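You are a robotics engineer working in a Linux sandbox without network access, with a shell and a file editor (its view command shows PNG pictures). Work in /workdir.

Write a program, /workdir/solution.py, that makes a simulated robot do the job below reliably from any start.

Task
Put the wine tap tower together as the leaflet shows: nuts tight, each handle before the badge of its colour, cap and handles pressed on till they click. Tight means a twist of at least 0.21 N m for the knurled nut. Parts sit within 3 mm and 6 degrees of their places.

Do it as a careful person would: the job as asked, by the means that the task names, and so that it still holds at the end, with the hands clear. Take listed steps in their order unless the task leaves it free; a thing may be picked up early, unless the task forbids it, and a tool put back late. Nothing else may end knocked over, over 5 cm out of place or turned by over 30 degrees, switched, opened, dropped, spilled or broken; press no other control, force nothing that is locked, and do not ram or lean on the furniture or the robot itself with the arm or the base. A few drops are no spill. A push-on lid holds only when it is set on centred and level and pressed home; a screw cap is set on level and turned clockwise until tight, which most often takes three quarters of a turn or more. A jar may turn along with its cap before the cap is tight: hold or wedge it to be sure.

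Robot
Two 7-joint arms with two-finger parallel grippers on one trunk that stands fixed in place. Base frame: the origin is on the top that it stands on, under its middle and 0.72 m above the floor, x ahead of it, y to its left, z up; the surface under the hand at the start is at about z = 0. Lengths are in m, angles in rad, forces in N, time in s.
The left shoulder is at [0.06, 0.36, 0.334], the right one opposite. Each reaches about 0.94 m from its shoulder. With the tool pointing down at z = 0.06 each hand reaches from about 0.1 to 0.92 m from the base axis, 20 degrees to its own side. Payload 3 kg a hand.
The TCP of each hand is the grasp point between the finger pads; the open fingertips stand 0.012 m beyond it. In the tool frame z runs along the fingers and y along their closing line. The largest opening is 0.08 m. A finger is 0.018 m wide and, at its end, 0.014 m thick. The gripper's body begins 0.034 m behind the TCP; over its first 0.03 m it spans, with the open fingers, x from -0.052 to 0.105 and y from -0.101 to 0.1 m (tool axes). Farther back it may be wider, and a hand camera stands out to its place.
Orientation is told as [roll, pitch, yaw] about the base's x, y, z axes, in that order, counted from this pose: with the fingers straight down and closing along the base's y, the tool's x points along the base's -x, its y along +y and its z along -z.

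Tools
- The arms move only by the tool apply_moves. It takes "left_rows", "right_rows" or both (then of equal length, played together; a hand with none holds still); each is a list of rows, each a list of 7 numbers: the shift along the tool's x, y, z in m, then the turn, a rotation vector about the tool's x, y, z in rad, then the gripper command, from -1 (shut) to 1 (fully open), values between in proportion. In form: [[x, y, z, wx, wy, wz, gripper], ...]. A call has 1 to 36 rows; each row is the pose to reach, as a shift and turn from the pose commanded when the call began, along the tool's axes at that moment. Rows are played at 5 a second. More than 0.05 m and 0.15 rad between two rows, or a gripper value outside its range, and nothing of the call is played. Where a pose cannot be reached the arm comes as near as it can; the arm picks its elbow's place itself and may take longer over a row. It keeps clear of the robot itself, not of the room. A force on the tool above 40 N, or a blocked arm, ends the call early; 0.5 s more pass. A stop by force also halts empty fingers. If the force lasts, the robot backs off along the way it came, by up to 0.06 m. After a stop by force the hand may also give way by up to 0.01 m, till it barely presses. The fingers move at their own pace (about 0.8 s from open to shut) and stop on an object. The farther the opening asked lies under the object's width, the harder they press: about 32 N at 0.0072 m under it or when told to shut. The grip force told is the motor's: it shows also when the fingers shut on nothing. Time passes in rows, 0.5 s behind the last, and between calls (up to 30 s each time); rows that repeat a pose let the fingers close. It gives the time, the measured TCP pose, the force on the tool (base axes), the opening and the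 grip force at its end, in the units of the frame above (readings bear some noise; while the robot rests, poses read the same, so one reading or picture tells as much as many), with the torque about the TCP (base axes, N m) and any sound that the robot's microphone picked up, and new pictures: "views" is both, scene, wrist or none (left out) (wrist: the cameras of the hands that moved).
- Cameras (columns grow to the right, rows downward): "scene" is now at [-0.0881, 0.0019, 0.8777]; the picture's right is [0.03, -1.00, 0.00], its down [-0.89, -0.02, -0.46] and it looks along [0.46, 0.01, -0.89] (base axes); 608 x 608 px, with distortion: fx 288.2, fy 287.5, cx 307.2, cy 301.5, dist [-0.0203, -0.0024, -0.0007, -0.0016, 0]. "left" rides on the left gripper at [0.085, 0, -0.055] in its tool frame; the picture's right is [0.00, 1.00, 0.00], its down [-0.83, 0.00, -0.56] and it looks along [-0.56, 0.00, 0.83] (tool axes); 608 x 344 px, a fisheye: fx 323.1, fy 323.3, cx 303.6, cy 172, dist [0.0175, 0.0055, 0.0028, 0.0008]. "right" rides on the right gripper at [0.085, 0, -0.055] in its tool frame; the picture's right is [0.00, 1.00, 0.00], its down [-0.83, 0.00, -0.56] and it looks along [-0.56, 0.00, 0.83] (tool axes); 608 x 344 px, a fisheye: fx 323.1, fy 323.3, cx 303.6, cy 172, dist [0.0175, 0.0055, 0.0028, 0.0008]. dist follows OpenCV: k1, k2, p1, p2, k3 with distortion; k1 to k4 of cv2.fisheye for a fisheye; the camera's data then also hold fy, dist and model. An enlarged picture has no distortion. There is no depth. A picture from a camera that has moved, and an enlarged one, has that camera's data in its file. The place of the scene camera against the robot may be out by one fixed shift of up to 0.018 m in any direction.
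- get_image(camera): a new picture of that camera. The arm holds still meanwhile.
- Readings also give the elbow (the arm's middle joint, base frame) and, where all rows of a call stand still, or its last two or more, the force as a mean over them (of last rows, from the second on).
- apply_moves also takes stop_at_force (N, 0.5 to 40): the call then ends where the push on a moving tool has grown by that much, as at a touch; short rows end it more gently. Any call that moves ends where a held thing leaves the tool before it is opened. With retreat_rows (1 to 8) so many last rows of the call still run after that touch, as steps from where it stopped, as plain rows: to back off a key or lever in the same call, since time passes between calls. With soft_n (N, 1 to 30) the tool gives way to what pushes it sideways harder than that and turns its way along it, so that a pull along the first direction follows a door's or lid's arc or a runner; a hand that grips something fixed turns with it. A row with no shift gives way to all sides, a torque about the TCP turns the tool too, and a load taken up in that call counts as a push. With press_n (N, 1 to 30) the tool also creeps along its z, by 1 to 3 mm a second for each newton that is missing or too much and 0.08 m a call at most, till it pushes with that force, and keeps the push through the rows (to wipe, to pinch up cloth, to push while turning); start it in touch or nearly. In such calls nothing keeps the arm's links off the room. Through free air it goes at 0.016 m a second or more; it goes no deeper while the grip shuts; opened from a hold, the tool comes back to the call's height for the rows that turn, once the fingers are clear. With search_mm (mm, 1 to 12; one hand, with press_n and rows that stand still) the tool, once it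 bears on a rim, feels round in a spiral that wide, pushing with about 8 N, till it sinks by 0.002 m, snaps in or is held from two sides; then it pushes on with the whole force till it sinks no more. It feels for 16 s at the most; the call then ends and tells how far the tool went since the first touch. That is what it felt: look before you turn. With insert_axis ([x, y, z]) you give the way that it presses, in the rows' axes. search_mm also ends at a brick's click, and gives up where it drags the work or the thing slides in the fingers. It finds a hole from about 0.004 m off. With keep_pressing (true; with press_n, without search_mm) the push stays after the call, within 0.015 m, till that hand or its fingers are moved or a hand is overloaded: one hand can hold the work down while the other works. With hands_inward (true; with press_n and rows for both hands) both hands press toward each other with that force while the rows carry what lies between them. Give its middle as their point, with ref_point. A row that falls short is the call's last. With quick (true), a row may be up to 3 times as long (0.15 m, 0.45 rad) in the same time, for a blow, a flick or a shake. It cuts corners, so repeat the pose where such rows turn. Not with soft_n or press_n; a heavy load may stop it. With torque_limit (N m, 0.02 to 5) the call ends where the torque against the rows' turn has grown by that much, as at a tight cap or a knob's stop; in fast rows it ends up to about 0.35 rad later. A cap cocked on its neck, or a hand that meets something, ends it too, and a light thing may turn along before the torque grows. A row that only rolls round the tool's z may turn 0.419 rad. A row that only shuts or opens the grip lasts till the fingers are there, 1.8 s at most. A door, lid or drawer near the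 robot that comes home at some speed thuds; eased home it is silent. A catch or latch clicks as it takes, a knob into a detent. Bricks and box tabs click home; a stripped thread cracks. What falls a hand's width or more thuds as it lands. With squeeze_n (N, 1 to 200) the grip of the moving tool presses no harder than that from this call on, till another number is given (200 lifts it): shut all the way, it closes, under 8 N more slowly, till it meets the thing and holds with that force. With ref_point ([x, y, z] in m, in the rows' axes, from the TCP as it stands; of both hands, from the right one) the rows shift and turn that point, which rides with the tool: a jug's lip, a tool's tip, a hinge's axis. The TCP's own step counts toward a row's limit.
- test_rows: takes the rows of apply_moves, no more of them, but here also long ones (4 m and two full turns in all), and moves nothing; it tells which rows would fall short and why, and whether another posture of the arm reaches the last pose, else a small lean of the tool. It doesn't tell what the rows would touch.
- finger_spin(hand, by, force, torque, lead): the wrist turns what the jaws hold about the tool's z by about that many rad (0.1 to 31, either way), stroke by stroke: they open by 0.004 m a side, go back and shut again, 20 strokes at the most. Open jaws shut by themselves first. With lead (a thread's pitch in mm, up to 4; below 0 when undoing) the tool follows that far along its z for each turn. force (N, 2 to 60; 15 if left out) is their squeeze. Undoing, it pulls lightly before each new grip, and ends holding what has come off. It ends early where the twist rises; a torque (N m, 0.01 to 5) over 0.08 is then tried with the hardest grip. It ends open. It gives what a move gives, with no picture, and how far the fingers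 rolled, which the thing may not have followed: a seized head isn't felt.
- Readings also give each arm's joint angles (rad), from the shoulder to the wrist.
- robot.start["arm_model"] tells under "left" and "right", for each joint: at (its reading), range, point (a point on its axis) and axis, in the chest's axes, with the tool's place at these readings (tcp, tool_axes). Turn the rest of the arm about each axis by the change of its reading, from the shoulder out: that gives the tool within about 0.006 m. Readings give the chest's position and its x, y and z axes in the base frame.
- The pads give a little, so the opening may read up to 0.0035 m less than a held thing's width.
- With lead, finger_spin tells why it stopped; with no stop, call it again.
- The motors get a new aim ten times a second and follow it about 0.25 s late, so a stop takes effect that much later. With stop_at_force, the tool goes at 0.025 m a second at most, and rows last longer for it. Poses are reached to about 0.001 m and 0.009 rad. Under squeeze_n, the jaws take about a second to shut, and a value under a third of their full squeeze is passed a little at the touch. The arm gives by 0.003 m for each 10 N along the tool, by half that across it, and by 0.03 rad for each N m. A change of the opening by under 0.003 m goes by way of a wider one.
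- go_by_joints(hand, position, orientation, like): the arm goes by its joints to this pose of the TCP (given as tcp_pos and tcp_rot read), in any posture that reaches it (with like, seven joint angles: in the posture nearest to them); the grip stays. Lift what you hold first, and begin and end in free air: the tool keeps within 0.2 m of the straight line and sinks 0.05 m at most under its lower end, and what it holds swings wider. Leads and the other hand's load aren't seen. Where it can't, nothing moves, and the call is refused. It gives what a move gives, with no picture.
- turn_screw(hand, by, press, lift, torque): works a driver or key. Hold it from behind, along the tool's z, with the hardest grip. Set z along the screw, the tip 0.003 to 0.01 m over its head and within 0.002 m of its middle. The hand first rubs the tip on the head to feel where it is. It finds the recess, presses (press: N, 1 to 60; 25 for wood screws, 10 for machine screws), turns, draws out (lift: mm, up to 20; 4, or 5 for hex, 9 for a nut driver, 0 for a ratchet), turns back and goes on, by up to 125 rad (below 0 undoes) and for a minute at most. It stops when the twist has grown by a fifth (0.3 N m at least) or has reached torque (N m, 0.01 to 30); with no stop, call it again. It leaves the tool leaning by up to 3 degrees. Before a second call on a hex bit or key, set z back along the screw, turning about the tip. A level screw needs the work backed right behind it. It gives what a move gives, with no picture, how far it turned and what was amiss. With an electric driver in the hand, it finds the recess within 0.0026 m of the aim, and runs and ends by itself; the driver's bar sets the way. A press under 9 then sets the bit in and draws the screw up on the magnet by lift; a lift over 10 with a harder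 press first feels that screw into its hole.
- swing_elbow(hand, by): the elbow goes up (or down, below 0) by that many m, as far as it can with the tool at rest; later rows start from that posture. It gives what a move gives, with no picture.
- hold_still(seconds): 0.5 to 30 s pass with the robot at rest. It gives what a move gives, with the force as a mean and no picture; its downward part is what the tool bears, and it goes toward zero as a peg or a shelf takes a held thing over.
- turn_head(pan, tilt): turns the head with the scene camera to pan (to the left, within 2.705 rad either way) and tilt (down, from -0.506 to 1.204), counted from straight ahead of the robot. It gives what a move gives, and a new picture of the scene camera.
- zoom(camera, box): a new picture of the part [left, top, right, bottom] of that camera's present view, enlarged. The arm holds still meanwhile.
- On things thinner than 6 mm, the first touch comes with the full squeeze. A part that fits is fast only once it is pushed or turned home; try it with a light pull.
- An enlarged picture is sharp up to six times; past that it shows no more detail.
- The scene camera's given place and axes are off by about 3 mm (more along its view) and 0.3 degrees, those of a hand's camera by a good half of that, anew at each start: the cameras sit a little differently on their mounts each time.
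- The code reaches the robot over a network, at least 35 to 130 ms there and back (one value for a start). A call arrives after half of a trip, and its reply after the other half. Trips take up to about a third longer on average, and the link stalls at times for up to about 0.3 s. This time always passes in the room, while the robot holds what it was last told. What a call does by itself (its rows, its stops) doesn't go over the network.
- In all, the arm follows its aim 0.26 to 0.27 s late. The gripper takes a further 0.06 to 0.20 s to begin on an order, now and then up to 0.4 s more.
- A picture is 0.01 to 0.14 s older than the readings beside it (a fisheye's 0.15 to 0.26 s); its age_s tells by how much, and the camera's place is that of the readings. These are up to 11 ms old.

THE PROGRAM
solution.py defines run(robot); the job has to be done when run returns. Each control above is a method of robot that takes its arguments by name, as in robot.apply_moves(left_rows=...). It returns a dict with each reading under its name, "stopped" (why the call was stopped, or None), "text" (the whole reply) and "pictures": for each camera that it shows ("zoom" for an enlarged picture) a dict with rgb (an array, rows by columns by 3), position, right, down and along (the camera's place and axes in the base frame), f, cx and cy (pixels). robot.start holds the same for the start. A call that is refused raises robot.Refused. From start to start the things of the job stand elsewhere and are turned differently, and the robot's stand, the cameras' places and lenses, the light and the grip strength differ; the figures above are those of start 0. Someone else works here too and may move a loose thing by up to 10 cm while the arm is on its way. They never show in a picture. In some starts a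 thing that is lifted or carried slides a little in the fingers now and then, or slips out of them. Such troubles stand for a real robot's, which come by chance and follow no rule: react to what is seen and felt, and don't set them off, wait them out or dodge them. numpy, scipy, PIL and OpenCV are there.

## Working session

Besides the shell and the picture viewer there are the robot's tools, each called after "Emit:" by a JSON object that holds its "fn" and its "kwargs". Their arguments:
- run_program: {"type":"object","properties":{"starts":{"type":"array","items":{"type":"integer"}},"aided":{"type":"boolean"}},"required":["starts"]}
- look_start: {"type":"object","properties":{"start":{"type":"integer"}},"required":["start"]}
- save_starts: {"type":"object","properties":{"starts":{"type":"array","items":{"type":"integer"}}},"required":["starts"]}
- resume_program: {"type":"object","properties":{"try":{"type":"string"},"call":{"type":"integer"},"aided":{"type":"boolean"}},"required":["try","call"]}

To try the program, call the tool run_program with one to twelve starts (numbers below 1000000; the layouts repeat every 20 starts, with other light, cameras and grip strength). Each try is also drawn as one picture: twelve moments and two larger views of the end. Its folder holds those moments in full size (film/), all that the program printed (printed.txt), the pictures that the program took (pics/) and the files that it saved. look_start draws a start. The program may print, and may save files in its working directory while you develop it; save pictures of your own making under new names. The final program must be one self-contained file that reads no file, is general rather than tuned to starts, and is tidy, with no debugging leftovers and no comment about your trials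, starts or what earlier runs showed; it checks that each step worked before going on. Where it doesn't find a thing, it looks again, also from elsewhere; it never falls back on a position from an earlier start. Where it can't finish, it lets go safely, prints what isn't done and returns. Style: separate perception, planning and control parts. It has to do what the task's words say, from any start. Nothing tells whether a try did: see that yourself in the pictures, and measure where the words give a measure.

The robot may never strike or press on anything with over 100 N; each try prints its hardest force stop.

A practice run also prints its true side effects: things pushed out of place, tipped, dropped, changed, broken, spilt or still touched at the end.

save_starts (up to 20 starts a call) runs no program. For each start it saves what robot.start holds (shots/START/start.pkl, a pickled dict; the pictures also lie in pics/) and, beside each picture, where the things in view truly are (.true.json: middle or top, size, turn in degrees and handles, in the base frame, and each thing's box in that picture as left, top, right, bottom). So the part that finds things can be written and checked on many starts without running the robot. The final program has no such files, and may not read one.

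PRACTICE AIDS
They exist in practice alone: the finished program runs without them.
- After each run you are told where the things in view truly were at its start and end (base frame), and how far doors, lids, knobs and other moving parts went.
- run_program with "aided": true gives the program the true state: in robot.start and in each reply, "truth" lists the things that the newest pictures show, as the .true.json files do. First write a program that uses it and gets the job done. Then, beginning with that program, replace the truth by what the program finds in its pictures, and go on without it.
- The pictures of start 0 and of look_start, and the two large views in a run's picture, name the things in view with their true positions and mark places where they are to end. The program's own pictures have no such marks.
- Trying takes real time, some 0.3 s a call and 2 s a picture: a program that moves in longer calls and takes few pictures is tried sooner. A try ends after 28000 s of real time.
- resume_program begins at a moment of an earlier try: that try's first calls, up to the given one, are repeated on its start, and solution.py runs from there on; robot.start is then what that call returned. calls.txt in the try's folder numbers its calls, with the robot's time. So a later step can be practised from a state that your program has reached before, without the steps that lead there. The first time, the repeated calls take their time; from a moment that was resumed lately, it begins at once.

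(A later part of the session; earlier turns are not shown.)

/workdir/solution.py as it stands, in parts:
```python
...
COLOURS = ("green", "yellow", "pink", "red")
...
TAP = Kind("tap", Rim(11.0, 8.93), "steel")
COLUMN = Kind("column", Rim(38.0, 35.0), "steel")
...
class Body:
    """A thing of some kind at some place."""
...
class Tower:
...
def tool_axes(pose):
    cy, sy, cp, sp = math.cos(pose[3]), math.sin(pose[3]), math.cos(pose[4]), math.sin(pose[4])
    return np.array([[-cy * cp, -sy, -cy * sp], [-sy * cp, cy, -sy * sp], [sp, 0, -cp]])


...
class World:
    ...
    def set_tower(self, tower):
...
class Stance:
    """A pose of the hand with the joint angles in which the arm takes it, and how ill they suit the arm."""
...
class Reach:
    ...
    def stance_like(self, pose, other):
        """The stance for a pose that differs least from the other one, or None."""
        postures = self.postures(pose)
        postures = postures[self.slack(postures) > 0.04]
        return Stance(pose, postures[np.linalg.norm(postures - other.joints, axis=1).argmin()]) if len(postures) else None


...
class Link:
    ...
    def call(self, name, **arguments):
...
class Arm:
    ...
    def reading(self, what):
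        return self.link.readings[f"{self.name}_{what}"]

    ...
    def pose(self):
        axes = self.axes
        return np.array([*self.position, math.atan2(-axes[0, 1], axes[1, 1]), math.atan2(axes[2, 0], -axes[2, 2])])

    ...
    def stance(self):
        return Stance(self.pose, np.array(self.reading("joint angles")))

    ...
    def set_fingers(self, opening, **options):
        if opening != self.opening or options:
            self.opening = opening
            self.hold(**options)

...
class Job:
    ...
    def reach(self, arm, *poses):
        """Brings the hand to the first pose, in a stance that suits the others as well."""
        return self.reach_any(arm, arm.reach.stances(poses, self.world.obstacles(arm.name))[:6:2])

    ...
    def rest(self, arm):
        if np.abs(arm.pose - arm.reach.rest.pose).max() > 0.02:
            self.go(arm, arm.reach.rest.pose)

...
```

Emit:
{"fn": "run_program", "kwargs": {"starts": [1,3,4,6,8,9,11,12,14,15,16,19], "aided": true}}

```text
start 1: the program ran to its end; ended at 1381 s after 829 calls; force stops 0; side effects: none; picture: runs/029_start1/film.png
truly, at the start (base frame, m): brass lever middle [0.344, 0.448, 0.038], turned -90.0 degrees; nylon washer middle [0.284, 0.447, 0.012], turned -85.0 degrees; brass lever middle [0.344, 0.396, 0.038], turned -90.0 degrees; nylon washer middle [0.301, 0.337, 0.012], turned -108.0 degrees; brass lever middle [0.344, 0.344, 0.038], turned -90.0 degrees; nylon washer middle [0.306, 0.297, 0.012], turned -76.0 degrees; brass lever middle [0.344, 0.292, 0.038], turned -90.0 degrees; nylon washer middle [0.264, 0.292, 0.02], turned -90.0 degrees; knurled nut middle [0.233, -0.186, 0.019], turned -89.0 degrees; green handle middle [0.324, -0.296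, 0.048], turned -90.0 degrees; knurled nut middle [0.262, -0.241, 0.019], turned -92.0 degrees; yellow handle middle [0.324, -0.192, 0.048], turned -90.0 degrees; knurled nut middle [0.249, -0.296, 0.019], turned -85.0 degrees; pink handle middle [0.324, -0.348, 0.048], turned -90.0 degrees; knurled nut middle [0.259, -0.352, 0.019], turned -64.0 degrees; red handle middle [0.324, -0.244, 0.048], turned -90.0 degrees
truly, at the end (base frame, m): brass lever middle [0.334, 0.006, 0.212], turned -89.0 degrees; nylon washer middle [0.334, 0.006, 0.208], turned -99.0 degrees; brass lever middle [0.334, 0.094, 0.212], turned -102.0 degrees; nylon washer middle [0.334, 0.094, 0.208], turned -142.0 degrees; brass lever middle [0.334, 0.182, 0.212], turned -90.0 degrees; nylon washer middle [0.334, -0.082, 0.208], turned -113.0 degrees; brass lever middle [0.334, -0.082, 0.212], turned -179.0 degrees; nylon washer middle [0.334, 0.182, 0.208], turned -56.0 degrees; knurled nut middle [0.334, 0.182, 0.206], turned -115.0 degrees; green handle middle [0.334, 0.182, 0.261], turned -90.0 degrees; knurled nut middle [0.334, 0.094, 0.206], turned -101.0 degrees; yellow handle middle [0.334, 0.094, 0.261], turned -147.0 degrees; knurled nut middle [0.334, 0.006, 0.206], turned -118.0 degrees; pink handle middle [0.334, 0.006, 0.261], turned -90.0 degrees; knurled nut middle [0.334, -0.082, 0.206], turned -110.0 degrees; red handle middle [0.334, -0.082, 0.261], turned -90.0 degrees

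start 3: the program ran to its end; ended at 1393 s after 785 calls; force stops 0; side effects: none; picture: runs/029_start3/film.png
truly, at the start (base frame, m): brass lever middle [0.344, 0.448, 0.038], turned -90.0 degrees; nylon washer middle [0.302, 0.39, 0.012], turned -100.0 degrees; brass lever middle [0.344, 0.396, 0.038], turned -90.0 degrees; nylon washer middle [0.264, 0.396, 0.02], turned -90.0 degrees; brass lever middle [0.344, 0.344, 0.038], turned -90.0 degrees; nylon washer middle [0.302, 0.334, 0.012], turned -96.0 degrees; brass lever middle [0.344, 0.292, 0.038], turned -90.0 degrees; nylon washer middle [0.264, 0.292, 0.02], turned -90.0 degrees; knurled nut middle [0.263, -0.187, 0.019], turned -95.0 degrees; green handle middle [0.324, -0.296, 0.048], turned -90.0 degrees; knurled nut middle [0.256, -0.243, 0.019], turned -90.0 degrees; yellow handle middle [0.324, -0.192, 0.048], turned -90.0 degrees; knurled nut middle [0.244, -0.296, 0.019], turned -90.0 degrees; pink handle middle [0.324, -0.348, 0.048], turned -90.0 degrees; knurled nut middle [0.26, -0.35, 0.019], turned -79.0 degrees; red handle middle [0.324, -0.244, 0.048], turned -90.0 degrees
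truly, at the end (base frame, m): brass lever middle [0.334, 0.006, 0.212], turned -88.0 degrees; nylon washer middle [0.334, 0.094, 0.208], turned -169.0 degrees; brass lever middle [0.334, 0.094, 0.212], turned -90.0 degrees; nylon washer middle [0.334, 0.182, 0.208], turned -113.0 degrees; brass lever middle [0.334, 0.182, 0.212], turned -90.0 degrees; nylon washer middle [0.334, 0.006, 0.208], turned -85.0 degrees; brass lever middle [0.334, -0.083, 0.212], turned 179.0 degrees; nylon washer middle [0.334, -0.082, 0.208], turned -171.0 degrees; knurled nut middle [0.334, 0.182, 0.206], turned -48.0 degrees; green handle middle [0.334, 0.182, 0.261], turned -89.0 degrees; knurled nut middle [0.334, 0.094, 0.206], turned -96.0 degrees; yellow handle middle [0.334, 0.094, 0.261], turned -159.0 degrees; knurled nut middle [0.334, 0.006, 0.206], turned -101.0 degrees; pink handle middle [0.334, 0.006, 0.261], turned -90.0 degrees; knurled nut middle [0.334, -0.082, 0.206], turned -111.0 degrees; red handle middle [0.334, -0.083, 0.261], turned -90.0 degrees

start 4: the program ran to its end; ended at 1338 s after 812 calls; force stops 0; side effects: none; picture: runs/029_start4/film.png
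truly, at the start (base frame, m): brass lever middle [0.344, 0.448, 0.038], turned -90.0 degrees; nylon washer middle [0.301, 0.404, 0.012], turned -80.0 degrees; brass lever middle [0.344, 0.396, 0.038], turned -90.0 degrees; nylon washer middle [0.264, 0.396, 0.02], turned -90.0 degrees; brass lever middle [0.344, 0.344, 0.038], turned -90.0 degrees; nylon washer middle [0.297, 0.355, 0.012], turned -83.0 degrees; brass lever middle [0.344, 0.292, 0.038], turned -90.0 degrees; nylon washer middle [0.298, 0.306, 0.012], turned -85.0 degrees; knurled nut middle [0.265, -0.19, 0.019], turned -83.0 degrees; green handle middle [0.324, -0.296, 0.048], turned -90.0 degrees; knurled nut middle [0.246, -0.244, 0.019], turned -87.0 degrees; yellow handle middle [0.324, -0.192, 0.048], turned -90.0 degrees; knurled nut middle [0.244, -0.296, 0.019], turned -90.0 degrees; pink handle middle [0.324, -0.348, 0.048], turned -90.0 degrees; knurled nut middle [0.235, -0.358, 0.019], turned -89.0 degrees; red handle middle [0.324, -0.244, 0.048], turned -90.0 degrees
truly, at the end (base frame, m): brass lever middle [0.334, 0.006, 0.212], turned -103.0 degrees; nylon washer middle [0.334, 0.006, 0.208], turned -79.0 degrees; brass lever middle [0.334, 0.095, 0.212], turned -101.0 degrees; nylon washer middle [0.334, 0.182, 0.208], turned -113.0 degrees; brass lever middle [0.334, 0.182, 0.212], turned -90.0 degrees; nylon washer middle [0.333, 0.094, 0.208], turned -151.0 degrees; brass lever middle [0.334, -0.082, 0.212], turned 178.0 degrees; nylon washer middle [0.334, -0.082, 0.208], turned -98.0 degrees; knurled nut middle [0.334, 0.094, 0.206], turned -95.0 degrees; green handle middle [0.334, 0.182, 0.261], turned -89.0 degrees; knurled nut middle [0.334, 0.182, 0.206], turned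 -99.0 degrees; yellow handle middle [0.334, 0.095, 0.261], turned -159.0 degrees; knurled nut middle [0.334, -0.082, 0.206], turned -76.0 degrees; pink handle middle [0.334, 0.006, 0.261], turned -90.0 degrees; knurled nut middle [0.334, 0.006, 0.206], turned -121.0 degrees; red handle middle [0.334, -0.082, 0.261], turned -90.0 degrees

start 6: the program ran to its end; ended at 1426 s after 868 calls; force stops 0; side effects: none; picture: runs/029_start6/film.png
truly, at the start (base frame, m): brass lever middle [0.344, 0.448, 0.038], turned -90.0 degrees; nylon washer middle [0.292, 0.433, 0.012], turned -83.0 degrees; brass lever middle [0.344, 0.396, 0.038], turned -90.0 degrees; nylon washer middle [0.304, 0.39, 0.012], turned -97.0 degrees; brass lever middle [0.344, 0.344, 0.038], turned -90.0 degrees; nylon washer middle [0.293, 0.345, 0.012], turned -89.0 degrees; brass lever middle [0.344, 0.292, 0.038], turned -90.0 degrees; nylon washer middle [0.294, 0.305, 0.012], turned -94.0 degrees; knurled nut middle [0.257, -0.197, 0.019], turned -92.0 degrees; green handle middle [0.324, -0.296, 0.048], turned -90.0 degrees; knurled nut middle [0.266, -0.246, 0.019], turned -91.0 degrees; yellow handle middle [0.324, -0.192, 0.048], turned -90.0 degrees; knurled nut middle [0.25, -0.295, 0.019], turned -87.0 degrees; pink handle middle [0.324, -0.348, 0.048], turned -90.0 degrees; knurled nut middle [0.251, -0.351, 0.019], turned -105.0 degrees; red handle middle [0.324, -0.244, 0.048], turned -90.0 degrees
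truly, at the end (base frame, m): brass lever middle [0.334, 0.006, 0.212], turned -78.0 degrees; nylon washer middle [0.334, 0.006, 0.208], turned -14.0 degrees; brass lever middle [0.334, 0.094, 0.212], turned -91.0 degrees; nylon washer middle [0.334, 0.094, 0.208], turned -165.0 degrees; brass lever middle [0.335, 0.182, 0.212], turned -90.0 degrees; nylon washer middle [0.334, 0.182, 0.208], turned -90.0 degrees; brass lever middle [0.334, -0.082, 0.212], turned 169.0 degrees; nylon washer middle [0.334, -0.083, 0.208], turned -164.0 degrees; knurled nut middle [0.334, 0.182, 0.206], turned -102.0 degrees; green handle middle [0.335, 0.182, 0.261], turned -90.0 degrees; knurled nut middle [0.334, 0.006, 0.206], turned -117.0 degrees; yellow handle middle [0.334, 0.094, 0.261], turned -147.0 degrees; knurled nut middle [0.334, -0.082, 0.206], turned -2.0 degrees; pink handle middle [0.334, 0.006, 0.261], turned -90.0 degrees; knurled nut middle [0.334, 0.094, 0.206], turned -147.0 degrees; red handle middle [0.334, -0.082, 0.261], turned -90.0 degrees

start 8: the program ran to its end; ended at 1755 s after 835 calls; force stops 0; side effects: none; picture: runs/029_start8/film.png
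truly, at the start (base frame, m): brass lever middle [0.344, 0.448, 0.038], turned -90.0 degrees; nylon washer middle [0.304, 0.438, 0.012], turned -88.0 degrees; brass lever middle [0.344, 0.396, 0.038], turned -90.0 degrees; nylon washer middle [0.3, 0.393, 0.012], turned -99.0 degrees; brass lever middle [0.344, 0.344, 0.038], turned -90.0 degrees; nylon washer middle [0.28, 0.339, 0.012], turned -88.0 degrees; brass lever middle [0.344, 0.292, 0.038], turned -90.0 degrees; nylon washer middle [0.264, 0.292, 0.02], turned -90.0 degrees; knurled nut middle [0.237, -0.181, 0.019], turned -94.0 degrees; green handle middle [0.324, -0.296, 0.048], turned -90.0 degrees; knurled nut middle [0.252, -0.243, 0.019], turned -96.0 degrees; yellow handle middle [0.324, -0.192, 0.048], turned -90.0 degrees; knurled nut middle [0.237, -0.295, 0.019], turned -88.0 degrees; pink handle middle [0.324, -0.348, 0.048], turned -90.0 degrees; knurled nut middle [0.248, -0.351, 0.019], turned -90.0 degrees; red handle middle [0.324, -0.244, 0.048], turned -90.0 degrees
truly, at the end (base frame, m): brass lever middle [0.334, 0.006, 0.212], turned -90.0 degrees; nylon washer middle [0.335, 0.094, 0.208], turned -146.0 degrees; brass lever middle [0.334, 0.094, 0.212], turned -87.0 degrees; nylon washer middle [0.335, -0.082, 0.208], turned -112.0 degrees; brass lever middle [0.334, 0.183, 0.212], turned -87.0 degrees; nylon washer middle [0.334, 0.183, 0.208], turned -89.0 degrees; brass lever middle [0.334, -0.082, 0.212], turned -45.0 degrees; nylon washer middle [0.334, 0.006, 0.208], turned 61.0 degrees; knurled nut middle [0.334, 0.182, 0.206], turned -115.0 degrees; green handle middle [0.334, 0.183, 0.261], turned -90.0 degrees; knurled nut middle [0.334, 0.094, 0.206], turned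 -107.0 degrees; yellow handle middle [0.334, 0.094, 0.261], turned -136.0 degrees; knurled nut middle [0.334, 0.006, 0.206], turned -86.0 degrees; pink handle middle [0.364, -0.324, 0.019], turned 111.0 degrees; knurled nut middle [0.334, -0.082, 0.206], turned -134.0 degrees; red handle middle [0.324, -0.244, 0.048], turned -90.0 degrees

start 9: the program ran to its end; ended at 1362 s after 795 calls; force stops 0; side effects: none; picture: runs/029_start9/film.png
truly, at the start (base frame, m): brass lever middle [0.344, 0.448, 0.038], turned -90.0 degrees; nylon washer middle [0.309, 0.422, 0.012], turned -94.0 degrees; brass lever middle [0.344, 0.396, 0.038], turned -90.0 degrees; nylon washer middle [0.301, 0.315, 0.012], turned -81.0 degrees; brass lever middle [0.344, 0.344, 0.038], turned -90.0 degrees; nylon washer middle [0.303, 0.355, 0.012], turned -91.0 degrees; brass lever middle [0.344, 0.292, 0.038], turned -90.0 degrees; nylon washer middle [0.264, 0.292, 0.02], turned -90.0 degrees; knurled nut middle [0.252, -0.187, 0.019], turned -85.0 degrees; green handle middle [0.324, -0.296, 0.048], turned -90.0 degrees; knurled nut middle [0.249, -0.243, 0.019], turned -87.0 degrees; yellow handle middle [0.324, -0.192, 0.048], turned -90.0 degrees; knurled nut middle [0.239, -0.294, 0.019], turned -84.0 degrees; pink handle middle [0.324, -0.348, 0.048], turned -90.0 degrees; knurled nut middle [0.241, -0.354, 0.019], turned -87.0 degrees; red handle middle [0.324, -0.244, 0.048], turned -90.0 degrees
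truly, at the end (base frame, m): brass lever middle [0.334, 0.006, 0.212], turned -90.0 degrees; nylon washer middle [0.334, 0.093, 0.208], turned -171.0 degrees; brass lever middle [0.334, 0.094, 0.212], turned -81.0 degrees; nylon washer middle [0.335, 0.006, 0.208], turned 20.0 degrees; brass lever middle [0.334, 0.182, 0.212], turned -75.0 degrees; nylon washer middle [0.334, -0.082, 0.208], turned -92.0 degrees; brass lever middle [0.334, -0.082, 0.212], turned 179.0 degrees; nylon washer middle [0.334, 0.182, 0.208], turned -56.0 degrees; knurled nut middle [0.334, 0.182, 0.206], turned -96.0 degrees; green handle middle [0.334, 0.182, 0.261], turned -89.0 degrees; knurled nut middle [0.334, 0.094, 0.206], turned -120.0 degrees; yellow handle middle [0.334, 0.094, 0.261], turned -147.0 degrees; knurled nut middle [0.334, 0.006, 0.206], turned -99.0 degrees; pink handle middle [0.334, 0.006, 0.261], turned -90.0 degrees; knurled nut middle [0.334, -0.082, 0.206], turned -143.0 degrees; red handle middle [0.334, -0.082, 0.261], turned -90.0 degrees

start 11: the program ran to its end; ended at 1275 s after 784 calls; force stops 0; side effects: none; picture: runs/029_start11/film.png
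truly, at the start (base frame, m): brass lever middle [0.344, 0.448, 0.038], turned -90.0 degrees; nylon washer middle [0.264, 0.448, 0.02], turned -90.0 degrees; brass lever middle [0.344, 0.396, 0.038], turned -90.0 degrees; nylon washer middle [0.282, 0.384, 0.012], turned -82.0 degrees; brass lever middle [0.344, 0.344, 0.038], turned -90.0 degrees; nylon washer middle [0.264, 0.344, 0.02], turned -90.0 degrees; brass lever middle [0.344, 0.292, 0.038], turned -90.0 degrees; nylon washer middle [0.302, 0.336, 0.012], turned -87.0 degrees; knurled nut middle [0.26, -0.191, 0.019], turned -101.0 degrees; green handle middle [0.324, -0.296, 0.048], turned -90.0 degrees; knurled nut middle [0.244, -0.244, 0.019], turned -90.0 degrees; yellow handle middle [0.324, -0.192, 0.048], turned -90.0 degrees; knurled nut middle [0.271, -0.293, 0.019], turned -86.0 degrees; pink handle middle [0.324, -0.348, 0.048], turned -90.0 degrees; knurled nut middle [0.252, -0.348, 0.019], turned -87.0 degrees; red handle middle [0.324, -0.244, 0.048], turned -90.0 degrees
truly, at the end (base frame, m): brass lever middle [0.334, 0.006, 0.212], turned -89.0 degrees; nylon washer middle [0.334, 0.006, 0.208], turned 172.0 degrees; brass lever middle [0.334, 0.094, 0.212], turned -102.0 degrees; nylon washer middle [0.334, -0.082, 0.208], turned -128.0 degrees; brass lever middle [0.333, 0.182, 0.212], turned -85.0 degrees; nylon washer middle [0.334, 0.182, 0.208], turned 175.0 degrees; brass lever middle [0.334, -0.082, 0.212], turned 180.0 degrees; nylon washer middle [0.335, 0.095, 0.208], turned -87.0 degrees; knurled nut middle [0.334, 0.094, 0.206], turned -117.0 degrees; green handle middle [0.333, 0.182, 0.261], turned -90.0 degrees; knurled nut middle [0.334, 0.182, 0.206], turned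 -99.0 degrees; yellow handle middle [0.334, 0.094, 0.261], turned -147.0 degrees; knurled nut middle [0.334, -0.082, 0.206], turned 176.0 degrees; pink handle middle [0.334, 0.006, 0.261], turned -90.0 degrees; knurled nut middle [0.334, 0.006, 0.206], turned -119.0 degrees; red handle middle [0.334, -0.082, 0.261], turned -90.0 degrees

start 12: the program ran to its end; ended at 1248 s after 779 calls; force stops 0; side effects: none; picture: runs/029_start12/film.png
truly, at the start (base frame, m): brass lever middle [0.344, 0.448, 0.038], turned -90.0 degrees; nylon washer middle [0.3, 0.409, 0.012], turned -81.0 degrees; brass lever middle [0.344, 0.396, 0.038], turned -90.0 degrees; nylon washer middle [0.264, 0.396, 0.02], turned -90.0 degrees; brass lever middle [0.344, 0.344, 0.038], turned -90.0 degrees; nylon washer middle [0.307, 0.303, 0.012], turned -108.0 degrees; brass lever middle [0.344, 0.292, 0.038], turned -90.0 degrees; nylon washer middle [0.312, 0.351, 0.012], turned -90.0 degrees; knurled nut middle [0.274, -0.183, 0.019], turned -92.0 degrees; green handle middle [0.324, -0.296, 0.048], turned -90.0 degrees; knurled nut middle [0.254, -0.236, 0.019], turned -80.0 degrees; yellow handle middle [0.324, -0.192, 0.048], turned -90.0 degrees; knurled nut middle [0.249, -0.292, 0.019], turned -86.0 degrees; pink handle middle [0.324, -0.348, 0.048], turned -90.0 degrees; knurled nut middle [0.237, -0.348, 0.019], turned -82.0 degrees; red handle middle [0.324, -0.244, 0.048], turned -90.0 degrees
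truly, at the end (base frame, m): brass lever middle [0.334, 0.007, 0.212], turned -91.0 degrees; nylon washer middle [0.335, 0.006, 0.208], turned -104.0 degrees; brass lever middle [0.334, 0.094, 0.212], turned -90.0 degrees; nylon washer middle [0.334, 0.182, 0.208], turned -112.0 degrees; brass lever middle [0.334, 0.182, 0.212], turned -90.0 degrees; nylon washer middle [0.333, -0.082, 0.208], turned -119.0 degrees; brass lever middle [0.334, -0.083, 0.212], turned 168.0 degrees; nylon washer middle [0.334, 0.094, 0.208], turned -79.0 degrees; knurled nut middle [0.334, -0.082, 0.206], turned 12.0 degrees; green handle middle [0.334, 0.182, 0.261], turned -90.0 degrees; knurled nut middle [0.334, 0.182, 0.206], turned -102.0 degrees; yellow handle middle [0.334, 0.094, 0.261], turned -147.0 degrees; knurled nut middle [0.334, 0.094, 0.206], turned -96.0 degrees; pink handle middle [0.334, 0.007, 0.261], turned -90.0 degrees; knurled nut middle [0.334, 0.006, 0.206], turned -115.0 degrees; red handle middle [0.334, -0.083, 0.261], turned -90.0 degrees

start 14: the program ran to its end; ended at 1862 s after 727 calls; force stops 0; side effects: none; picture: runs/029_start14/film.png
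truly, at the start (base frame, m): brass lever middle [0.344, 0.448, 0.038], turned -90.0 degrees; nylon washer middle [0.302, 0.442, 0.012], turned -83.0 degrees; brass lever middle [0.344, 0.396, 0.038], turned -90.0 degrees; nylon washer middle [0.306, 0.364, 0.012], turned -77.0 degrees; brass lever middle [0.344, 0.344, 0.038], turned -90.0 degrees; nylon washer middle [0.264, 0.344, 0.02], turned -90.0 degrees; brass lever middle [0.344, 0.292, 0.038], turned -90.0 degrees; nylon washer middle [0.287, 0.296, 0.012], turned -79.0 degrees; knurled nut middle [0.278, -0.194, 0.019], turned -94.0 degrees; green handle middle [0.324, -0.296, 0.048], turned -90.0 degrees; knurled nut middle [0.258, -0.244, 0.019], turned -96.0 degrees; yellow handle middle [0.324, -0.192, 0.048], turned -90.0 degrees; knurled nut middle [0.244, -0.296, 0.019], turned -90.0 degrees; pink handle middle [0.324, -0.348, 0.048], turned -90.0 degrees; knurled nut middle [0.271, -0.345, 0.019], turned -87.0 degrees; red handle middle [0.324, -0.244, 0.048], turned -90.0 degrees
truly, at the end (base frame, m): brass lever middle [0.334, 0.006, 0.212], turned -89.0 degrees; nylon washer middle [0.334, 0.006, 0.208], turned -94.0 degrees; brass lever middle [0.334, 0.094, 0.212], turned -88.0 degrees; nylon washer middle [0.334, 0.094, 0.208], turned -145.0 degrees; brass lever middle [0.334, 0.182, 0.212], turned -90.0 degrees; nylon washer middle [0.334, 0.182, 0.208], turned 179.0 degrees; brass lever middle [0.334, -0.082, 0.212], turned -177.0 degrees; nylon washer middle [0.334, -0.082, 0.208], turned -162.0 degrees; knurled nut middle [0.334, 0.094, 0.206], turned 22.0 degrees; green handle middle [0.324, -0.296, 0.048], turned -90.0 degrees; knurled nut middle [0.334, 0.182, 0.206], turned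 -46.0 degrees; yellow handle middle [0.324, -0.192, 0.048], turned -90.0 degrees; knurled nut middle [0.294, -0.294, 0.024], turned 62.0 degrees; pink handle middle [0.324, -0.348, 0.048], turned -90.0 degrees; knurled nut middle [0.334, 0.006, 0.206], turned 41.0 degrees; red handle middle [0.324, -0.244, 0.048], turned -90.0 degrees

start 15: the program ran to its end; ended at 1826 s after 348 calls; force stops 0; side effects: none; picture: runs/029_start15/film.png
truly, at the start (base frame, m): brass lever middle [0.344, 0.448, 0.038], turned -90.0 degrees; nylon washer middle [0.307, 0.372, 0.012], turned -92.0 degrees; brass lever middle [0.344, 0.396, 0.038], turned -90.0 degrees; nylon washer middle [0.302, 0.412, 0.012], turned -101.0 degrees; brass lever middle [0.344, 0.344, 0.038], turned -90.0 degrees; nylon washer middle [0.299, 0.302, 0.012], turned -89.0 degrees; brass lever middle [0.344, 0.292, 0.038], turned -90.0 degrees; nylon washer middle [0.264, 0.292, 0.02], turned -90.0 degrees; knurled nut middle [0.264, -0.189, 0.019], turned -83.0 degrees; green handle middle [0.324, -0.296, 0.048], turned -90.0 degrees; knurled nut middle [0.25, -0.239, 0.019], turned -84.0 degrees; yellow handle middle [0.324, -0.192, 0.048], turned -90.0 degrees; knurled nut middle [0.247, -0.295, 0.019], turned -86.0 degrees; pink handle middle [0.324, -0.348, 0.048], turned -90.0 degrees; knurled nut middle [0.257, -0.345, 0.019], turned -95.0 degrees; red handle middle [0.324, -0.244, 0.048], turned -90.0 degrees
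truly, at the end (base frame, m): brass lever middle [0.344, 0.448, 0.038], turned -90.0 degrees; nylon washer middle [0.307, 0.372, 0.012], turned -92.0 degrees; brass lever middle [0.344, 0.396, 0.038], turned -90.0 degrees; nylon washer middle [0.302, 0.412, 0.012], turned -101.0 degrees; brass lever middle [0.344, 0.344, 0.038], turned -90.0 degrees; nylon washer middle [0.299, 0.302, 0.012], turned -89.0 degrees; brass lever middle [0.344, 0.292, 0.038], turned -90.0 degrees; nylon washer middle [0.264, 0.292, 0.02], turned -90.0 degrees; knurled nut middle [0.264, -0.189, 0.019], turned -83.0 degrees; green handle middle [0.324, -0.296, 0.048], turned -90.0 degrees; knurled nut middle [0.25, -0.239, 0.019], turned -84.0 degrees; yellow handle middle [0.324, -0.192, 0.048], turned -90.0 degrees; knurled nut middle [0.247, -0.295, 0.019], turned -86.0 degrees; pink handle middle [0.324, -0.348, 0.048], turned -90.0 degrees; knurled nut middle [0.257, -0.345, 0.019], turned -95.0 degrees; red handle middle [0.324, -0.244, 0.048], turned -90.0 degrees

start 16: the program ran to its end; ended at 1467 s after 705 calls; force stops 0; side effects: none; picture: runs/029_start16/film.png
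truly, at the start (base frame, m): brass lever middle [0.344, 0.448, 0.038], turned -90.0 degrees; nylon washer middle [0.3, 0.436, 0.012], turned -105.0 degrees; brass lever middle [0.344, 0.396, 0.038], turned -90.0 degrees; nylon washer middle [0.308, 0.383, 0.012], turned -96.0 degrees; brass lever middle [0.344, 0.344, 0.038], turned -90.0 degrees; nylon washer middle [0.264, 0.344, 0.02], turned -90.0 degrees; brass lever middle [0.344, 0.292, 0.038], turned -90.0 degrees; nylon washer middle [0.278, 0.296, 0.016], turned -74.0 degrees; knurled nut middle [0.24, -0.186, 0.019], turned -77.0 degrees; green handle middle [0.324, -0.296, 0.048], turned -90.0 degrees; knurled nut middle [0.241, -0.245, 0.019], turned -94.0 degrees; yellow handle middle [0.324, -0.192, 0.048], turned -90.0 degrees; knurled nut middle [0.244, -0.296, 0.019], turned -90.0 degrees; pink handle middle [0.324, -0.348, 0.048], turned -90.0 degrees; knurled nut middle [0.27, -0.358, 0.019], turned -87.0 degrees; red handle middle [0.324, -0.244, 0.048], turned -90.0 degrees
truly, at the end (base frame, m): brass lever middle [0.334, 0.006, 0.212], turned -91.0 degrees; nylon washer middle [0.334, 0.006, 0.208], turned -107.0 degrees; brass lever middle [0.334, 0.094, 0.212], turned -105.0 degrees; nylon washer middle [0.334, 0.094, 0.208], turned -95.0 degrees; brass lever middle [0.334, 0.182, 0.212], turned -90.0 degrees; nylon washer middle [0.334, 0.182, 0.208], turned -160.0 degrees; brass lever middle [0.334, -0.082, 0.212], turned -166.0 degrees; nylon washer middle [0.334, -0.082, 0.208], turned -67.0 degrees; knurled nut middle [0.334, 0.182, 0.206], turned -98.0 degrees; green handle middle [0.324, -0.296, 0.048], turned -90.0 degrees; knurled nut middle [0.334, 0.094, 0.206], turned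 -101.0 degrees; yellow handle middle [0.324, -0.192, 0.048], turned -90.0 degrees; knurled nut middle [0.334, 0.006, 0.206], turned -100.0 degrees; pink handle middle [0.324, -0.348, 0.048], turned -90.0 degrees; knurled nut middle [0.375, 0.25, 0.011], turned 177.0 degrees; red handle middle [0.324, -0.244, 0.048], turned -90.0 degrees

start 19: the program ran to its end; ended at 1335 s after 819 calls; force stops 0; side effects: none; picture: runs/029_start19/film.png
truly, at the start (base frame, m): brass lever middle [0.344, 0.448, 0.038], turned -90.0 degrees; nylon washer middle [0.294, 0.447, 0.012], turned -95.0 degrees; brass lever middle [0.344, 0.396, 0.038], turned -90.0 degrees; nylon washer middle [0.277, 0.402, 0.016], turned -59.0 degrees; brass lever middle [0.344, 0.344, 0.038], turned -90.0 degrees; nylon washer middle [0.3, 0.298, 0.012], turned -100.0 degrees; brass lever middle [0.344, 0.292, 0.038], turned -90.0 degrees; nylon washer middle [0.264, 0.292, 0.02], turned -90.0 degrees; knurled nut middle [0.275, -0.189, 0.019], turned -104.0 degrees; green handle middle [0.324, -0.296, 0.048], turned -90.0 degrees; knurled nut middle [0.254, -0.24, 0.019], turned -91.0 degrees; yellow handle middle [0.324, -0.192, 0.048], turned -90.0 degrees; knurled nut middle [0.239, -0.299, 0.019], turned -88.0 degrees; pink handle middle [0.324, -0.348, 0.048], turned -90.0 degrees; knurled nut middle [0.244, -0.348, 0.019], turned -90.0 degrees; red handle middle [0.324, -0.244, 0.048], turned -90.0 degrees
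truly, at the end (base frame, m): brass lever middle [0.334, 0.006, 0.212], turned -90.0 degrees; nylon washer middle [0.335, 0.006, 0.208], turned -107.0 degrees; brass lever middle [0.334, 0.094, 0.212], turned -82.0 degrees; nylon washer middle [0.334, 0.094, 0.208], turned -104.0 degrees; brass lever middle [0.334, 0.182, 0.212], turned -80.0 degrees; nylon washer middle [0.334, -0.082, 0.208], turned -124.0 degrees; brass lever middle [0.334, -0.082, 0.212], turned 167.0 degrees; nylon washer middle [0.334, 0.182, 0.208], turned -54.0 degrees; knurled nut middle [0.334, 0.094, 0.206], turned 16.0 degrees; green handle middle [0.334, 0.182, 0.261], turned -90.0 degrees; knurled nut middle [0.334, 0.182, 0.206], turned -89.0 degrees; yellow handle middle [0.334, 0.094, 0.261], turned -147.0 degrees; knurled nut middle [0.334, -0.082, 0.206], turned 8.0 degrees; pink handle middle [0.334, 0.006, 0.261], turned -89.0 degrees; knurled nut middle [0.334, 0.006, 0.206], turned -123.0 degrees; red handle middle [0.334, -0.082, 0.261], turned -90.0 degrees
```

```bash
cd /workdir; for s in 1 3 4 6 8 9 11 12 14 15 16 19; do echo "== $s: $(grep -c 'search_mm' runs/029_start$s/printed.txt) searches"; grep -v '^\s*$' runs/029_start$s/printed.txt | grep "^  [a-z]\|^stopped\|barred\|left the tool\|thud\|gbj\|blocked\|Error" | cut -c1-210 | uniq -c | head -9; done
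```

```text
== 1: 2 searches
      1 [ 148  255.8]    barred left [0.265 0.291 0.25  0.404 0.6  ] [-0.66 -0.8   0.74  2.81  0.58  1.66 -0.  ] from [0.265 0.291 0.069 0.404 0.6  ] [-1.43  0.22  1.45  2.94  0.06  0.71  0.42]
      1 [ 148  255.8]    barred left [0.265 0.291 0.29  0.404 0.6  ] [-0.69 -0.87  0.69  2.74  0.54  1.79 -0.01] from [0.265 0.291 0.069 0.404 0.6  ] [-1.43  0.22  1.45  2.94  0.06  0.71  0.42]
      1   the washer is no longer where it was
      1 [ 348  646.3]    gbj left  [ 0.301  0.372  0.06  -0.4    0.399] [-0.67  0.03  0.65  2.95 -0.33  0.57 -0.11] [-0.39  0.02  0.38  2.95 -0.31  0.56 -0.12]
      1 [ 405  727.1]    barred left [0.307 0.332 0.25  0.402 0.302] [-0.64 -0.87  0.68  2.86  0.55  1.4  -0.04] from [0.307 0.332 0.059 0.404 0.302] [-1.54  0.08  1.57  3.    0.11  0.42  0.33]
      1 [ 423  760.3]    barred left [ 0.248 -0.296  0.066  0.     0.   ] [ 0.65  0.98  0.79  1.6  -0.83  0.92  1.74] from [ 0.283 -0.296  0.066 -0.002  0.   ] [ 0.59  1.03  0.83  1.54 -0.87  0.96  1.7 ]
      1 [ 426  763.8]    barred left [ 0.248 -0.296  0.066  0.     0.   ] [ 0.75  0.9   0.64  1.62 -0.67  0.85  1.67] from [ 0.283 -0.297  0.066 -0.002  0.   ] [ 0.73  0.92  0.62  1.56 -0.65  0.87  1.6 ]
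      1 [ 429  768.0]    barred left [ 0.248 -0.296  0.066  0.     0.   ] [ 0.97  0.81  0.37  1.64 -0.39  0.77  1.52] from [ 0.283 -0.296  0.066  0.002 -0.003] [ 0.91  0.84  0.39  1.59 -0.41  0.8   1.48]
      1   there is no free way for the left hand
== 3: 3 searches
      1   the fingers met something on their way round the washer
      1 [ 500  926.6]    barred left [ 0.245 -0.297  0.067  0.     0.1  ] [ 0.65  0.98  0.77  1.59 -0.68  0.91  1.64] from [ 0.28  -0.297  0.068 -0.002  0.101] [ 0.61  1.02  0.79  1.53 -0.71  0.95  1.58]
      1 [ 503  930.5]    barred left [ 0.245 -0.297  0.067  0.     0.1  ] [ 0.56  1.07  0.91  1.57 -0.85  0.98  1.71] from [ 0.28  -0.297  0.067 -0.002  0.1  ] [ 0.52  1.12  0.94  1.51 -0.88  1.03  1.66]
      1 [ 506  934.8]    barred left [ 0.245 -0.297  0.067  0.     0.1  ] [ 0.85  0.86  0.51  1.61 -0.39  0.82  1.49] from [ 0.28  -0.297  0.067 -0.003  0.1  ] [ 0.83  0.88  0.49  1.55 -0.38  0.85  1.42]
      1   there is no free way for the left hand
== 4: 2 searches
      1 [ 412  710.6]    barred left [ 0.244 -0.295  0.066  0.     0.1  ] [ 0.65  0.97  0.76  1.6  -0.68  0.9   1.64] from [ 0.28  -0.296  0.067  0.004  0.101] [ 0.61  1.01  0.78  1.54 -0.71  0.94  1.59]
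      1 [ 415  714.5]    barred left [ 0.244 -0.295  0.066  0.     0.1  ] [ 0.56  1.07  0.91  1.58 -0.85  0.98  1.71] from [ 0.28  -0.296  0.067 -0.002  0.099] [ 0.52  1.11  0.93  1.52 -0.87  1.03  1.66]
      1 [ 418  718.6]    barred left [ 0.244 -0.295  0.066  0.     0.1  ] [ 0.85  0.85  0.51  1.62 -0.39  0.81  1.49] from [ 0.279 -0.296  0.066 -0.003  0.098] [ 0.83  0.88  0.49  1.56 -0.38  0.84  1.42]
      1   there is no free way for the left hand
== 6: 7 searches
      1 [ 527  879.6]    barred left [ 0.25  -0.296  0.066  0.2    0.   ] [ 0.75  0.91  0.64  1.61 -0.67  0.85  1.86] from [ 0.285 -0.297  0.066  0.203  0.002] [ 0.71  0.94  0.65  1.56 -0.68  0.88  1.81]
      1 [ 530  883.1]    barred left [ 0.25  -0.296  0.066  0.2    0.   ] [ 0.86  0.85  0.5   1.63 -0.53  0.8   1.79] from [ 0.285 -0.297  0.066  0.202 -0.004] [ 0.84  0.87  0.48  1.57 -0.51  0.82  1.73]
      1 [ 533  887.4]    barred left [ 0.25  -0.296  0.066  0.2    0.   ] [ 0.53  1.11  0.97  1.58 -1.03  1.03  2.01] from [ 0.285 -0.296  0.066  0.197  0.   ] [ 0.52  1.12  0.96  1.53 -1.02  1.05  1.94]
      1   there is no free way for the left hand
      1   the nut is no longer where it was
== 8: 3 searches
      1 [ 326  621.6]    > heard: thud
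      1 [ 326  621.6]    > stopped (left hand): the held thing left the tool; the commanded pose is now the measured one
      1   the washer slipped out of the fingers
      1   the washer is not in its place
      1 [ 528 1140.3]    barred left [ 0.237 -0.296  0.068  0.     0.2  ] [ 0.75  0.91  0.63  1.6  -0.4   0.86  1.46] from [ 0.237 -0.26   0.068 -0.002  0.199] [ 0.68  0.83  0.64  1.76 -0.39  0.79  1.46]
      1 [ 531 1144.2]    barred left [ 0.237 -0.296  0.068  0.     0.2  ] [ 0.57  1.05  0.87  1.57 -0.69  0.95  1.61] from [ 0.237 -0.26   0.068 -0.002  0.197] [ 0.53  0.94  0.82  1.74 -0.62  0.86  1.59]
      1 [ 534 1147.9]    barred left [ 0.237 -0.296  0.068  0.     0.2  ] [ 0.49  1.16  1.01  1.56 -0.86  1.03  1.69] from [ 0.237 -0.261  0.068 -0.003  0.199] [ 0.39  1.11  1.03  1.71 -0.89  0.99  1.72]
      1   there is no free way for the left hand
      1 [ 660 1359.3]    gbj left  [ 0.334 -0.082  0.263  0.737  0.   ] [ 1.02  0.   -0.    2.26  0.    0.88  1.75] [ 1.5   0.   -0.49  2.26  0.    0.89  1.75]
== 9: 2 searches
      1 [ 144  274.0]    barred left [0.265 0.292 0.25  0.404 0.602] [-0.67 -0.79  0.74  2.81  0.58  1.66 -0.01] from [0.265 0.292 0.069 0.404 0.602] [-1.42  0.22  1.45  2.94  0.06  0.72  0.43]
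      1 [ 144  274.0]    barred left [0.265 0.292 0.29  0.404 0.602] [-0.58 -0.81  0.6   2.75  0.5   1.75  0.06] from [0.265 0.292 0.069 0.404 0.602] [-1.42  0.22  1.45  2.94  0.06  0.72  0.43]
      1 [ 488  880.8]    barred left [ 0.237 -0.294  0.068  0.     0.2  ] [ 0.74  0.91  0.63  1.61 -0.4   0.86  1.46] from [ 0.238 -0.259  0.068 -0.003  0.197] [ 0.72  0.8   0.59  1.77 -0.34  0.78  1.42]
      1 [ 491  884.5]    barred left [ 0.237 -0.294  0.068  0.     0.2  ] [ 0.57  1.05  0.87  1.58 -0.69  0.95  1.61] from [ 0.238 -0.259  0.068 -0.     0.201] [ 0.53  0.93  0.82  1.74 -0.61  0.86  1.58]
      1 [ 494  888.2]    barred left [ 0.237 -0.294  0.068  0.     0.2  ] [ 0.49  1.15  1.01  1.57 -0.86  1.03  1.69] from [ 0.237 -0.259  0.068 -0.003  0.199] [ 0.39  1.1   1.03  1.72 -0.88  0.98  1.72]
      1   there is no free way for the left hand
      1 [ 621 1092.0]    gbj left  [ 0.334 -0.082  0.263  0.736  0.   ] [ 1.02  0.   -0.    2.26  0.    0.88  1.75] [ 0.7  -0.    0.32  2.26  0.    0.88  1.75]
== 11: 2 searches
== 12: 1 searches
== 14: 3 searches
      1 [ 169  297.3]    > heard: thud
      1   the nut slipped out of the fingers
      1   the nut is not in its place
      1   no nut is to be found
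== 15: 0 searches
      1 [  97  199.9]    > stopped (right hand): the held thing left the tool; the commanded pose is now the measured one
      1   the cap slipped out of the fingers
      1   the cap is not in its place
      2   no cap is to be found
== 16: 4 searches
      1 [  90  164.9]    > stopped in row 8 (right hand): the held thing left the tool; the commanded pose is now the measured one
      1   the cap slipped out of the fingers
      1   the cap is not in its place
      1 [ 528  955.9]    barred left [ 0.244 -0.296  0.066  0.     0.1  ] [ 0.65  0.98  0.76  1.59 -0.68  0.9   1.64] from [ 0.279 -0.297  0.066 -0.     0.101] [ 0.61  1.02  0.78  1.53 -0.7   0.94  1.59]
      1 [ 531  959.6]    barred left [ 0.244 -0.296  0.066  0.     0.1  ] [ 0.56  1.07  0.91  1.58 -0.85  0.98  1.71] from [ 0.279 -0.296  0.067 -0.     0.1  ] [ 0.52  1.12  0.93  1.52 -0.88  1.03  1.66]
      1 [ 534  963.7]    barred left [ 0.244 -0.296  0.066  0.     0.1  ] [ 0.85  0.86  0.51  1.62 -0.39  0.81  1.49] from [ 0.279 -0.296  0.067  0.003  0.098] [ 0.83  0.88  0.49  1.56 -0.38  0.84  1.43]
      1   there is no free way for the left hand
      1 [ 657 1162.4]    > heard: thud
      1 [ 657 1162.4]    > stopped (left hand): the held thing left the tool; the commanded pose is now the measured one
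== 19: 3 searches
      1 [ 149  258.2]    barred left [0.264 0.293 0.25  0.399 0.601] [-0.67 -0.8   0.74  2.81  0.58  1.66 -0.01] from [0.264 0.293 0.069 0.399 0.601] [-1.44  0.22  1.46  2.94  0.06  0.72  0.42]
      1 [ 608 1006.6]    barred left [ 0.24  -0.299  0.067 -0.2    0.1  ] [ 0.66  0.99  0.77  1.57 -0.69  0.94  1.45] from [ 0.24  -0.264  0.066 -0.195  0.101] [ 0.63  0.88  0.73  1.73 -0.63  0.84  1.43]
      1 [ 611 1011.7]    barred left [ 0.24  -0.299  0.067 -0.2    0.1  ] [ 0.47  1.24  1.11  1.53 -1.08  1.15  1.6 ] from [ 0.24  -0.264  0.067 -0.199  0.099] [ 0.37  1.2   1.13  1.69 -1.11  1.11  1.64]
      1 [ 615 1019.8]    barred left [ 0.24  -0.299  0.067 -0.2    0.1  ] [ 0.86  0.87  0.51  1.59 -0.4   0.85  1.3 ] from [ 0.239 -0.229  0.067 -0.197  0.094] [ 0.8   0.69  0.48  1.9  -0.34  0.69  1.26]
      1   there is no free way for the left hand
      1 [ 618 1026.6]    barred left [ 0.24  -0.299  0.067  0.4    0.2  ] [ 0.75  0.88  0.6   1.66 -0.38  0.74  1.85] from [ 0.24  -0.23   0.067  0.398  0.199] [ 0.66  0.72  0.59  1.95 -0.31  0.6   1.79]
      1 [ 621 1030.1]    barred left [ 0.24  -0.299  0.067  0.4    0.2  ] [ 0.83  0.84  0.5   1.66 -0.25  0.71  1.77] from [ 0.24  -0.229  0.066  0.398  0.199] [ 0.73  0.69  0.52  1.96 -0.22  0.58  1.73]
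      1 [ 624 1033.8]    barred left [ 0.24  -0.299  0.067  0.4    0.2  ] [1.02 0.78 0.28 1.67 0.   0.7  1.62] from [ 0.24  -0.23   0.067  0.397  0.202] [0.92 0.64 0.33 1.96 0.02 0.57 1.57]
      1   there is no free way for the left hand
```

```bash
cd /workdir && sed -n '417,432p' runs/029_start1/calls.txt | tr '\n' ';'; cat > dev/e17.py <<'E'

np.set_printoptions(precision=3, suppress=True, linewidth=200)
def run(robot):
    job=Job(robot); L=job.arms['left']; R=job.arms['right']
    job.world.set_tower(Tower([Body(TAP,np.array([0.334,y,0.204])) for y in (0.182,0.094,0.006,-0.082)],Body(COLUMN,np.array([0.434,0.05,0.232])),list(COLOURS)))
    job.rest(R); job.rest(L); L.set_fingers(0.039)
    def go(p,j):
        s=L.reach.stance_like(np.array(p),Stance(None,np.array(j)))
        try: r=job.link.call("go_by_joints", hand='left', position=s.pose[:3].tolist(), orientation=Rotation.from_matrix(tool_axes(s.pose) @ L.DOWNWARD).as_euler("xyz").tolist(), like=s.joints.tolist())
        except Trouble as e: print(e); return
        print(np.array(p),s.joints,'->',L.pose,L.stance.joints,r['stopped'],L.reading('contact_force'),[l for l in r['text'].splitlines() if not l.startswith(('left_','right_','chest','head','clock'))])
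    j=[0.59,1.03,0.83,1.54,-0.87,0.96,1.7]
    go([0.283,-0.296,0.33,0,0],j)
    go([0.283,-0.296,0.066,0,0],j)
    go([0.248,-0.296,0.066,0,0],j)
    robot.hold_still(seconds=1); job.link.call('hold_still',seconds=1); print(L.pose)
    robot.get_image(camera='scene')
    go([0.248,-0.296,0.066,0,0],j)
    go([0.248,-0.296,0.17,0,0],j)
    go([0.248,-0.296,0.066,0,0],j)
    go([0.248,-0.27,0.066,0,0],j)
    go([0.248,-0.296,0.066,0,0],j)
    go([0.248,-0.296,0.1,0,0],j)
    go([0.248,-0.296,0.066,0,0],j)
E
cat src/[a-f]_*.py dev/e17.py > solution.py
```

```text
417 747.6 s apply_moves;418 748.6 s apply_moves;419 748.7 s zoom;420 755.4 s apply_moves;421 756.8 s go_by_joints;422 758.8 s go_by_joints;423 760.3 s go_by_joints;424 761.6 s go_by_joints;425 762.7 s go_by_joints;426 763.8 s go_by_joints;427 765.4 s go_by_joints;428 766.8 s go_by_joints;429 768.0 s go_by_joints;430 778.1 s go_by_joints;431 779.3 s go_by_joints;432 780.4 s go_by_joints;
```

Emit:
{"fn": "run_program", "kwargs": {"starts": [1], "aided": true}}

```text
start 1: the program ran to its end; ended at 17 s after 16 calls; force stops 0; side effects: none; picture: runs/030_start1/film.png
truly, at the start (base frame, m): brass lever middle [0.344, 0.448, 0.038], turned -90.0 degrees; nylon washer middle [0.284, 0.447, 0.012], turned -85.0 degrees; brass lever middle [0.344, 0.396, 0.038], turned -90.0 degrees; nylon washer middle [0.301, 0.337, 0.012], turned -108.0 degrees; brass lever middle [0.344, 0.344, 0.038], turned -90.0 degrees; nylon washer middle [0.306, 0.297, 0.012], turned -76.0 degrees; brass lever middle [0.344, 0.292, 0.038], turned -90.0 degrees; nylon washer middle [0.264, 0.292, 0.02], turned -90.0 degrees; knurled nut middle [0.233, -0.186, 0.019], turned -89.0 degrees; green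 handle middle [0.324, -0.296, 0.048], turned -90.0 degrees; knurled nut middle [0.262, -0.241, 0.019], turned -92.0 degrees; yellow handle middle [0.324, -0.192, 0.048], turned -90.0 degrees; knurled nut middle [0.249, -0.296, 0.019], turned -85.0 degrees; pink handle middle [0.324, -0.348, 0.048], turned -90.0 degrees; knurled nut middle [0.259, -0.352, 0.019], turned -64.0 degrees; red handle middle [0.324, -0.244, 0.048], turned -90.0 degrees
truly, at the end (base frame, m): brass lever middle [0.344, 0.448, 0.038], turned -90.0 degrees; nylon washer middle [0.284, 0.447, 0.012], turned -85.0 degrees; brass lever middle [0.344, 0.396, 0.038], turned -90.0 degrees; nylon washer middle [0.301, 0.337, 0.012], turned -108.0 degrees; brass lever middle [0.344, 0.344, 0.038], turned -90.0 degrees; nylon washer middle [0.306, 0.297, 0.012], turned -76.0 degrees; brass lever middle [0.344, 0.292, 0.038], turned -90.0 degrees; nylon washer middle [0.264, 0.292, 0.02], turned -90.0 degrees; knurled nut middle [0.233, -0.186, 0.019], turned -89.0 degrees; knurled nut middle [0.249, -0.296, 0.019], turned -85.0 degrees; knurled nut middle [0.259, -0.352, 0.019], turned -64.0 degrees
[ 0.283 -0.296  0.33   0.     0.   ] [ 0.539  0.68   0.989  1.406 -0.568  1.355  1.543] -> [ 0.282 -0.296  0.33  -0.002  0.   ] [ 0.548  0.674  0.974  1.405 -0.555  1.353  1.536] None [0.0, -0.4, 0.2] []
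[ 0.283 -0.296  0.066  0.     0.   ] [ 0.598  1.025  0.815  1.548 -0.863  0.959  1.693] -> [ 0.284 -0.296  0.066  0.002  0.   ] [ 0.593  1.028  0.822  1.548 -0.869  0.963  1.695] None [-0.6, 0.0, 0.2] []
go_by_joints was refused: it found no way there; nothing moved
[ 0.283 -0.296  0.066 -0.     0.002]
go_by_joints was refused: it found no way there; nothing moved
[ 0.248 -0.296  0.17   0.     0.   ] [ 0.51   0.899  1.011  1.611 -0.832  1.114  1.742] -> [ 0.248 -0.296  0.17  -0.     0.   ] [ 0.504  0.906  1.021  1.611 -0.841  1.119  1.747] None [0.8, 0.0, 0.1] []
go_by_joints was refused: it found no way there; nothing moved
[ 0.248 -0.27   0.066  0.     0.   ] [ 0.522  0.99   0.889  1.71  -0.944  0.929  1.806] -> [ 0.248 -0.27   0.067  0.     0.002] [ 0.539  0.97   0.862  1.714 -0.913  0.911  1.792] None [0.0, -0.1, 0.0] []
go_by_joints was refused: it found no way there; nothing moved
go_by_joints was refused: it found no way there; nothing moved
go_by_joints was refused: it found no way there; nothing moved
```

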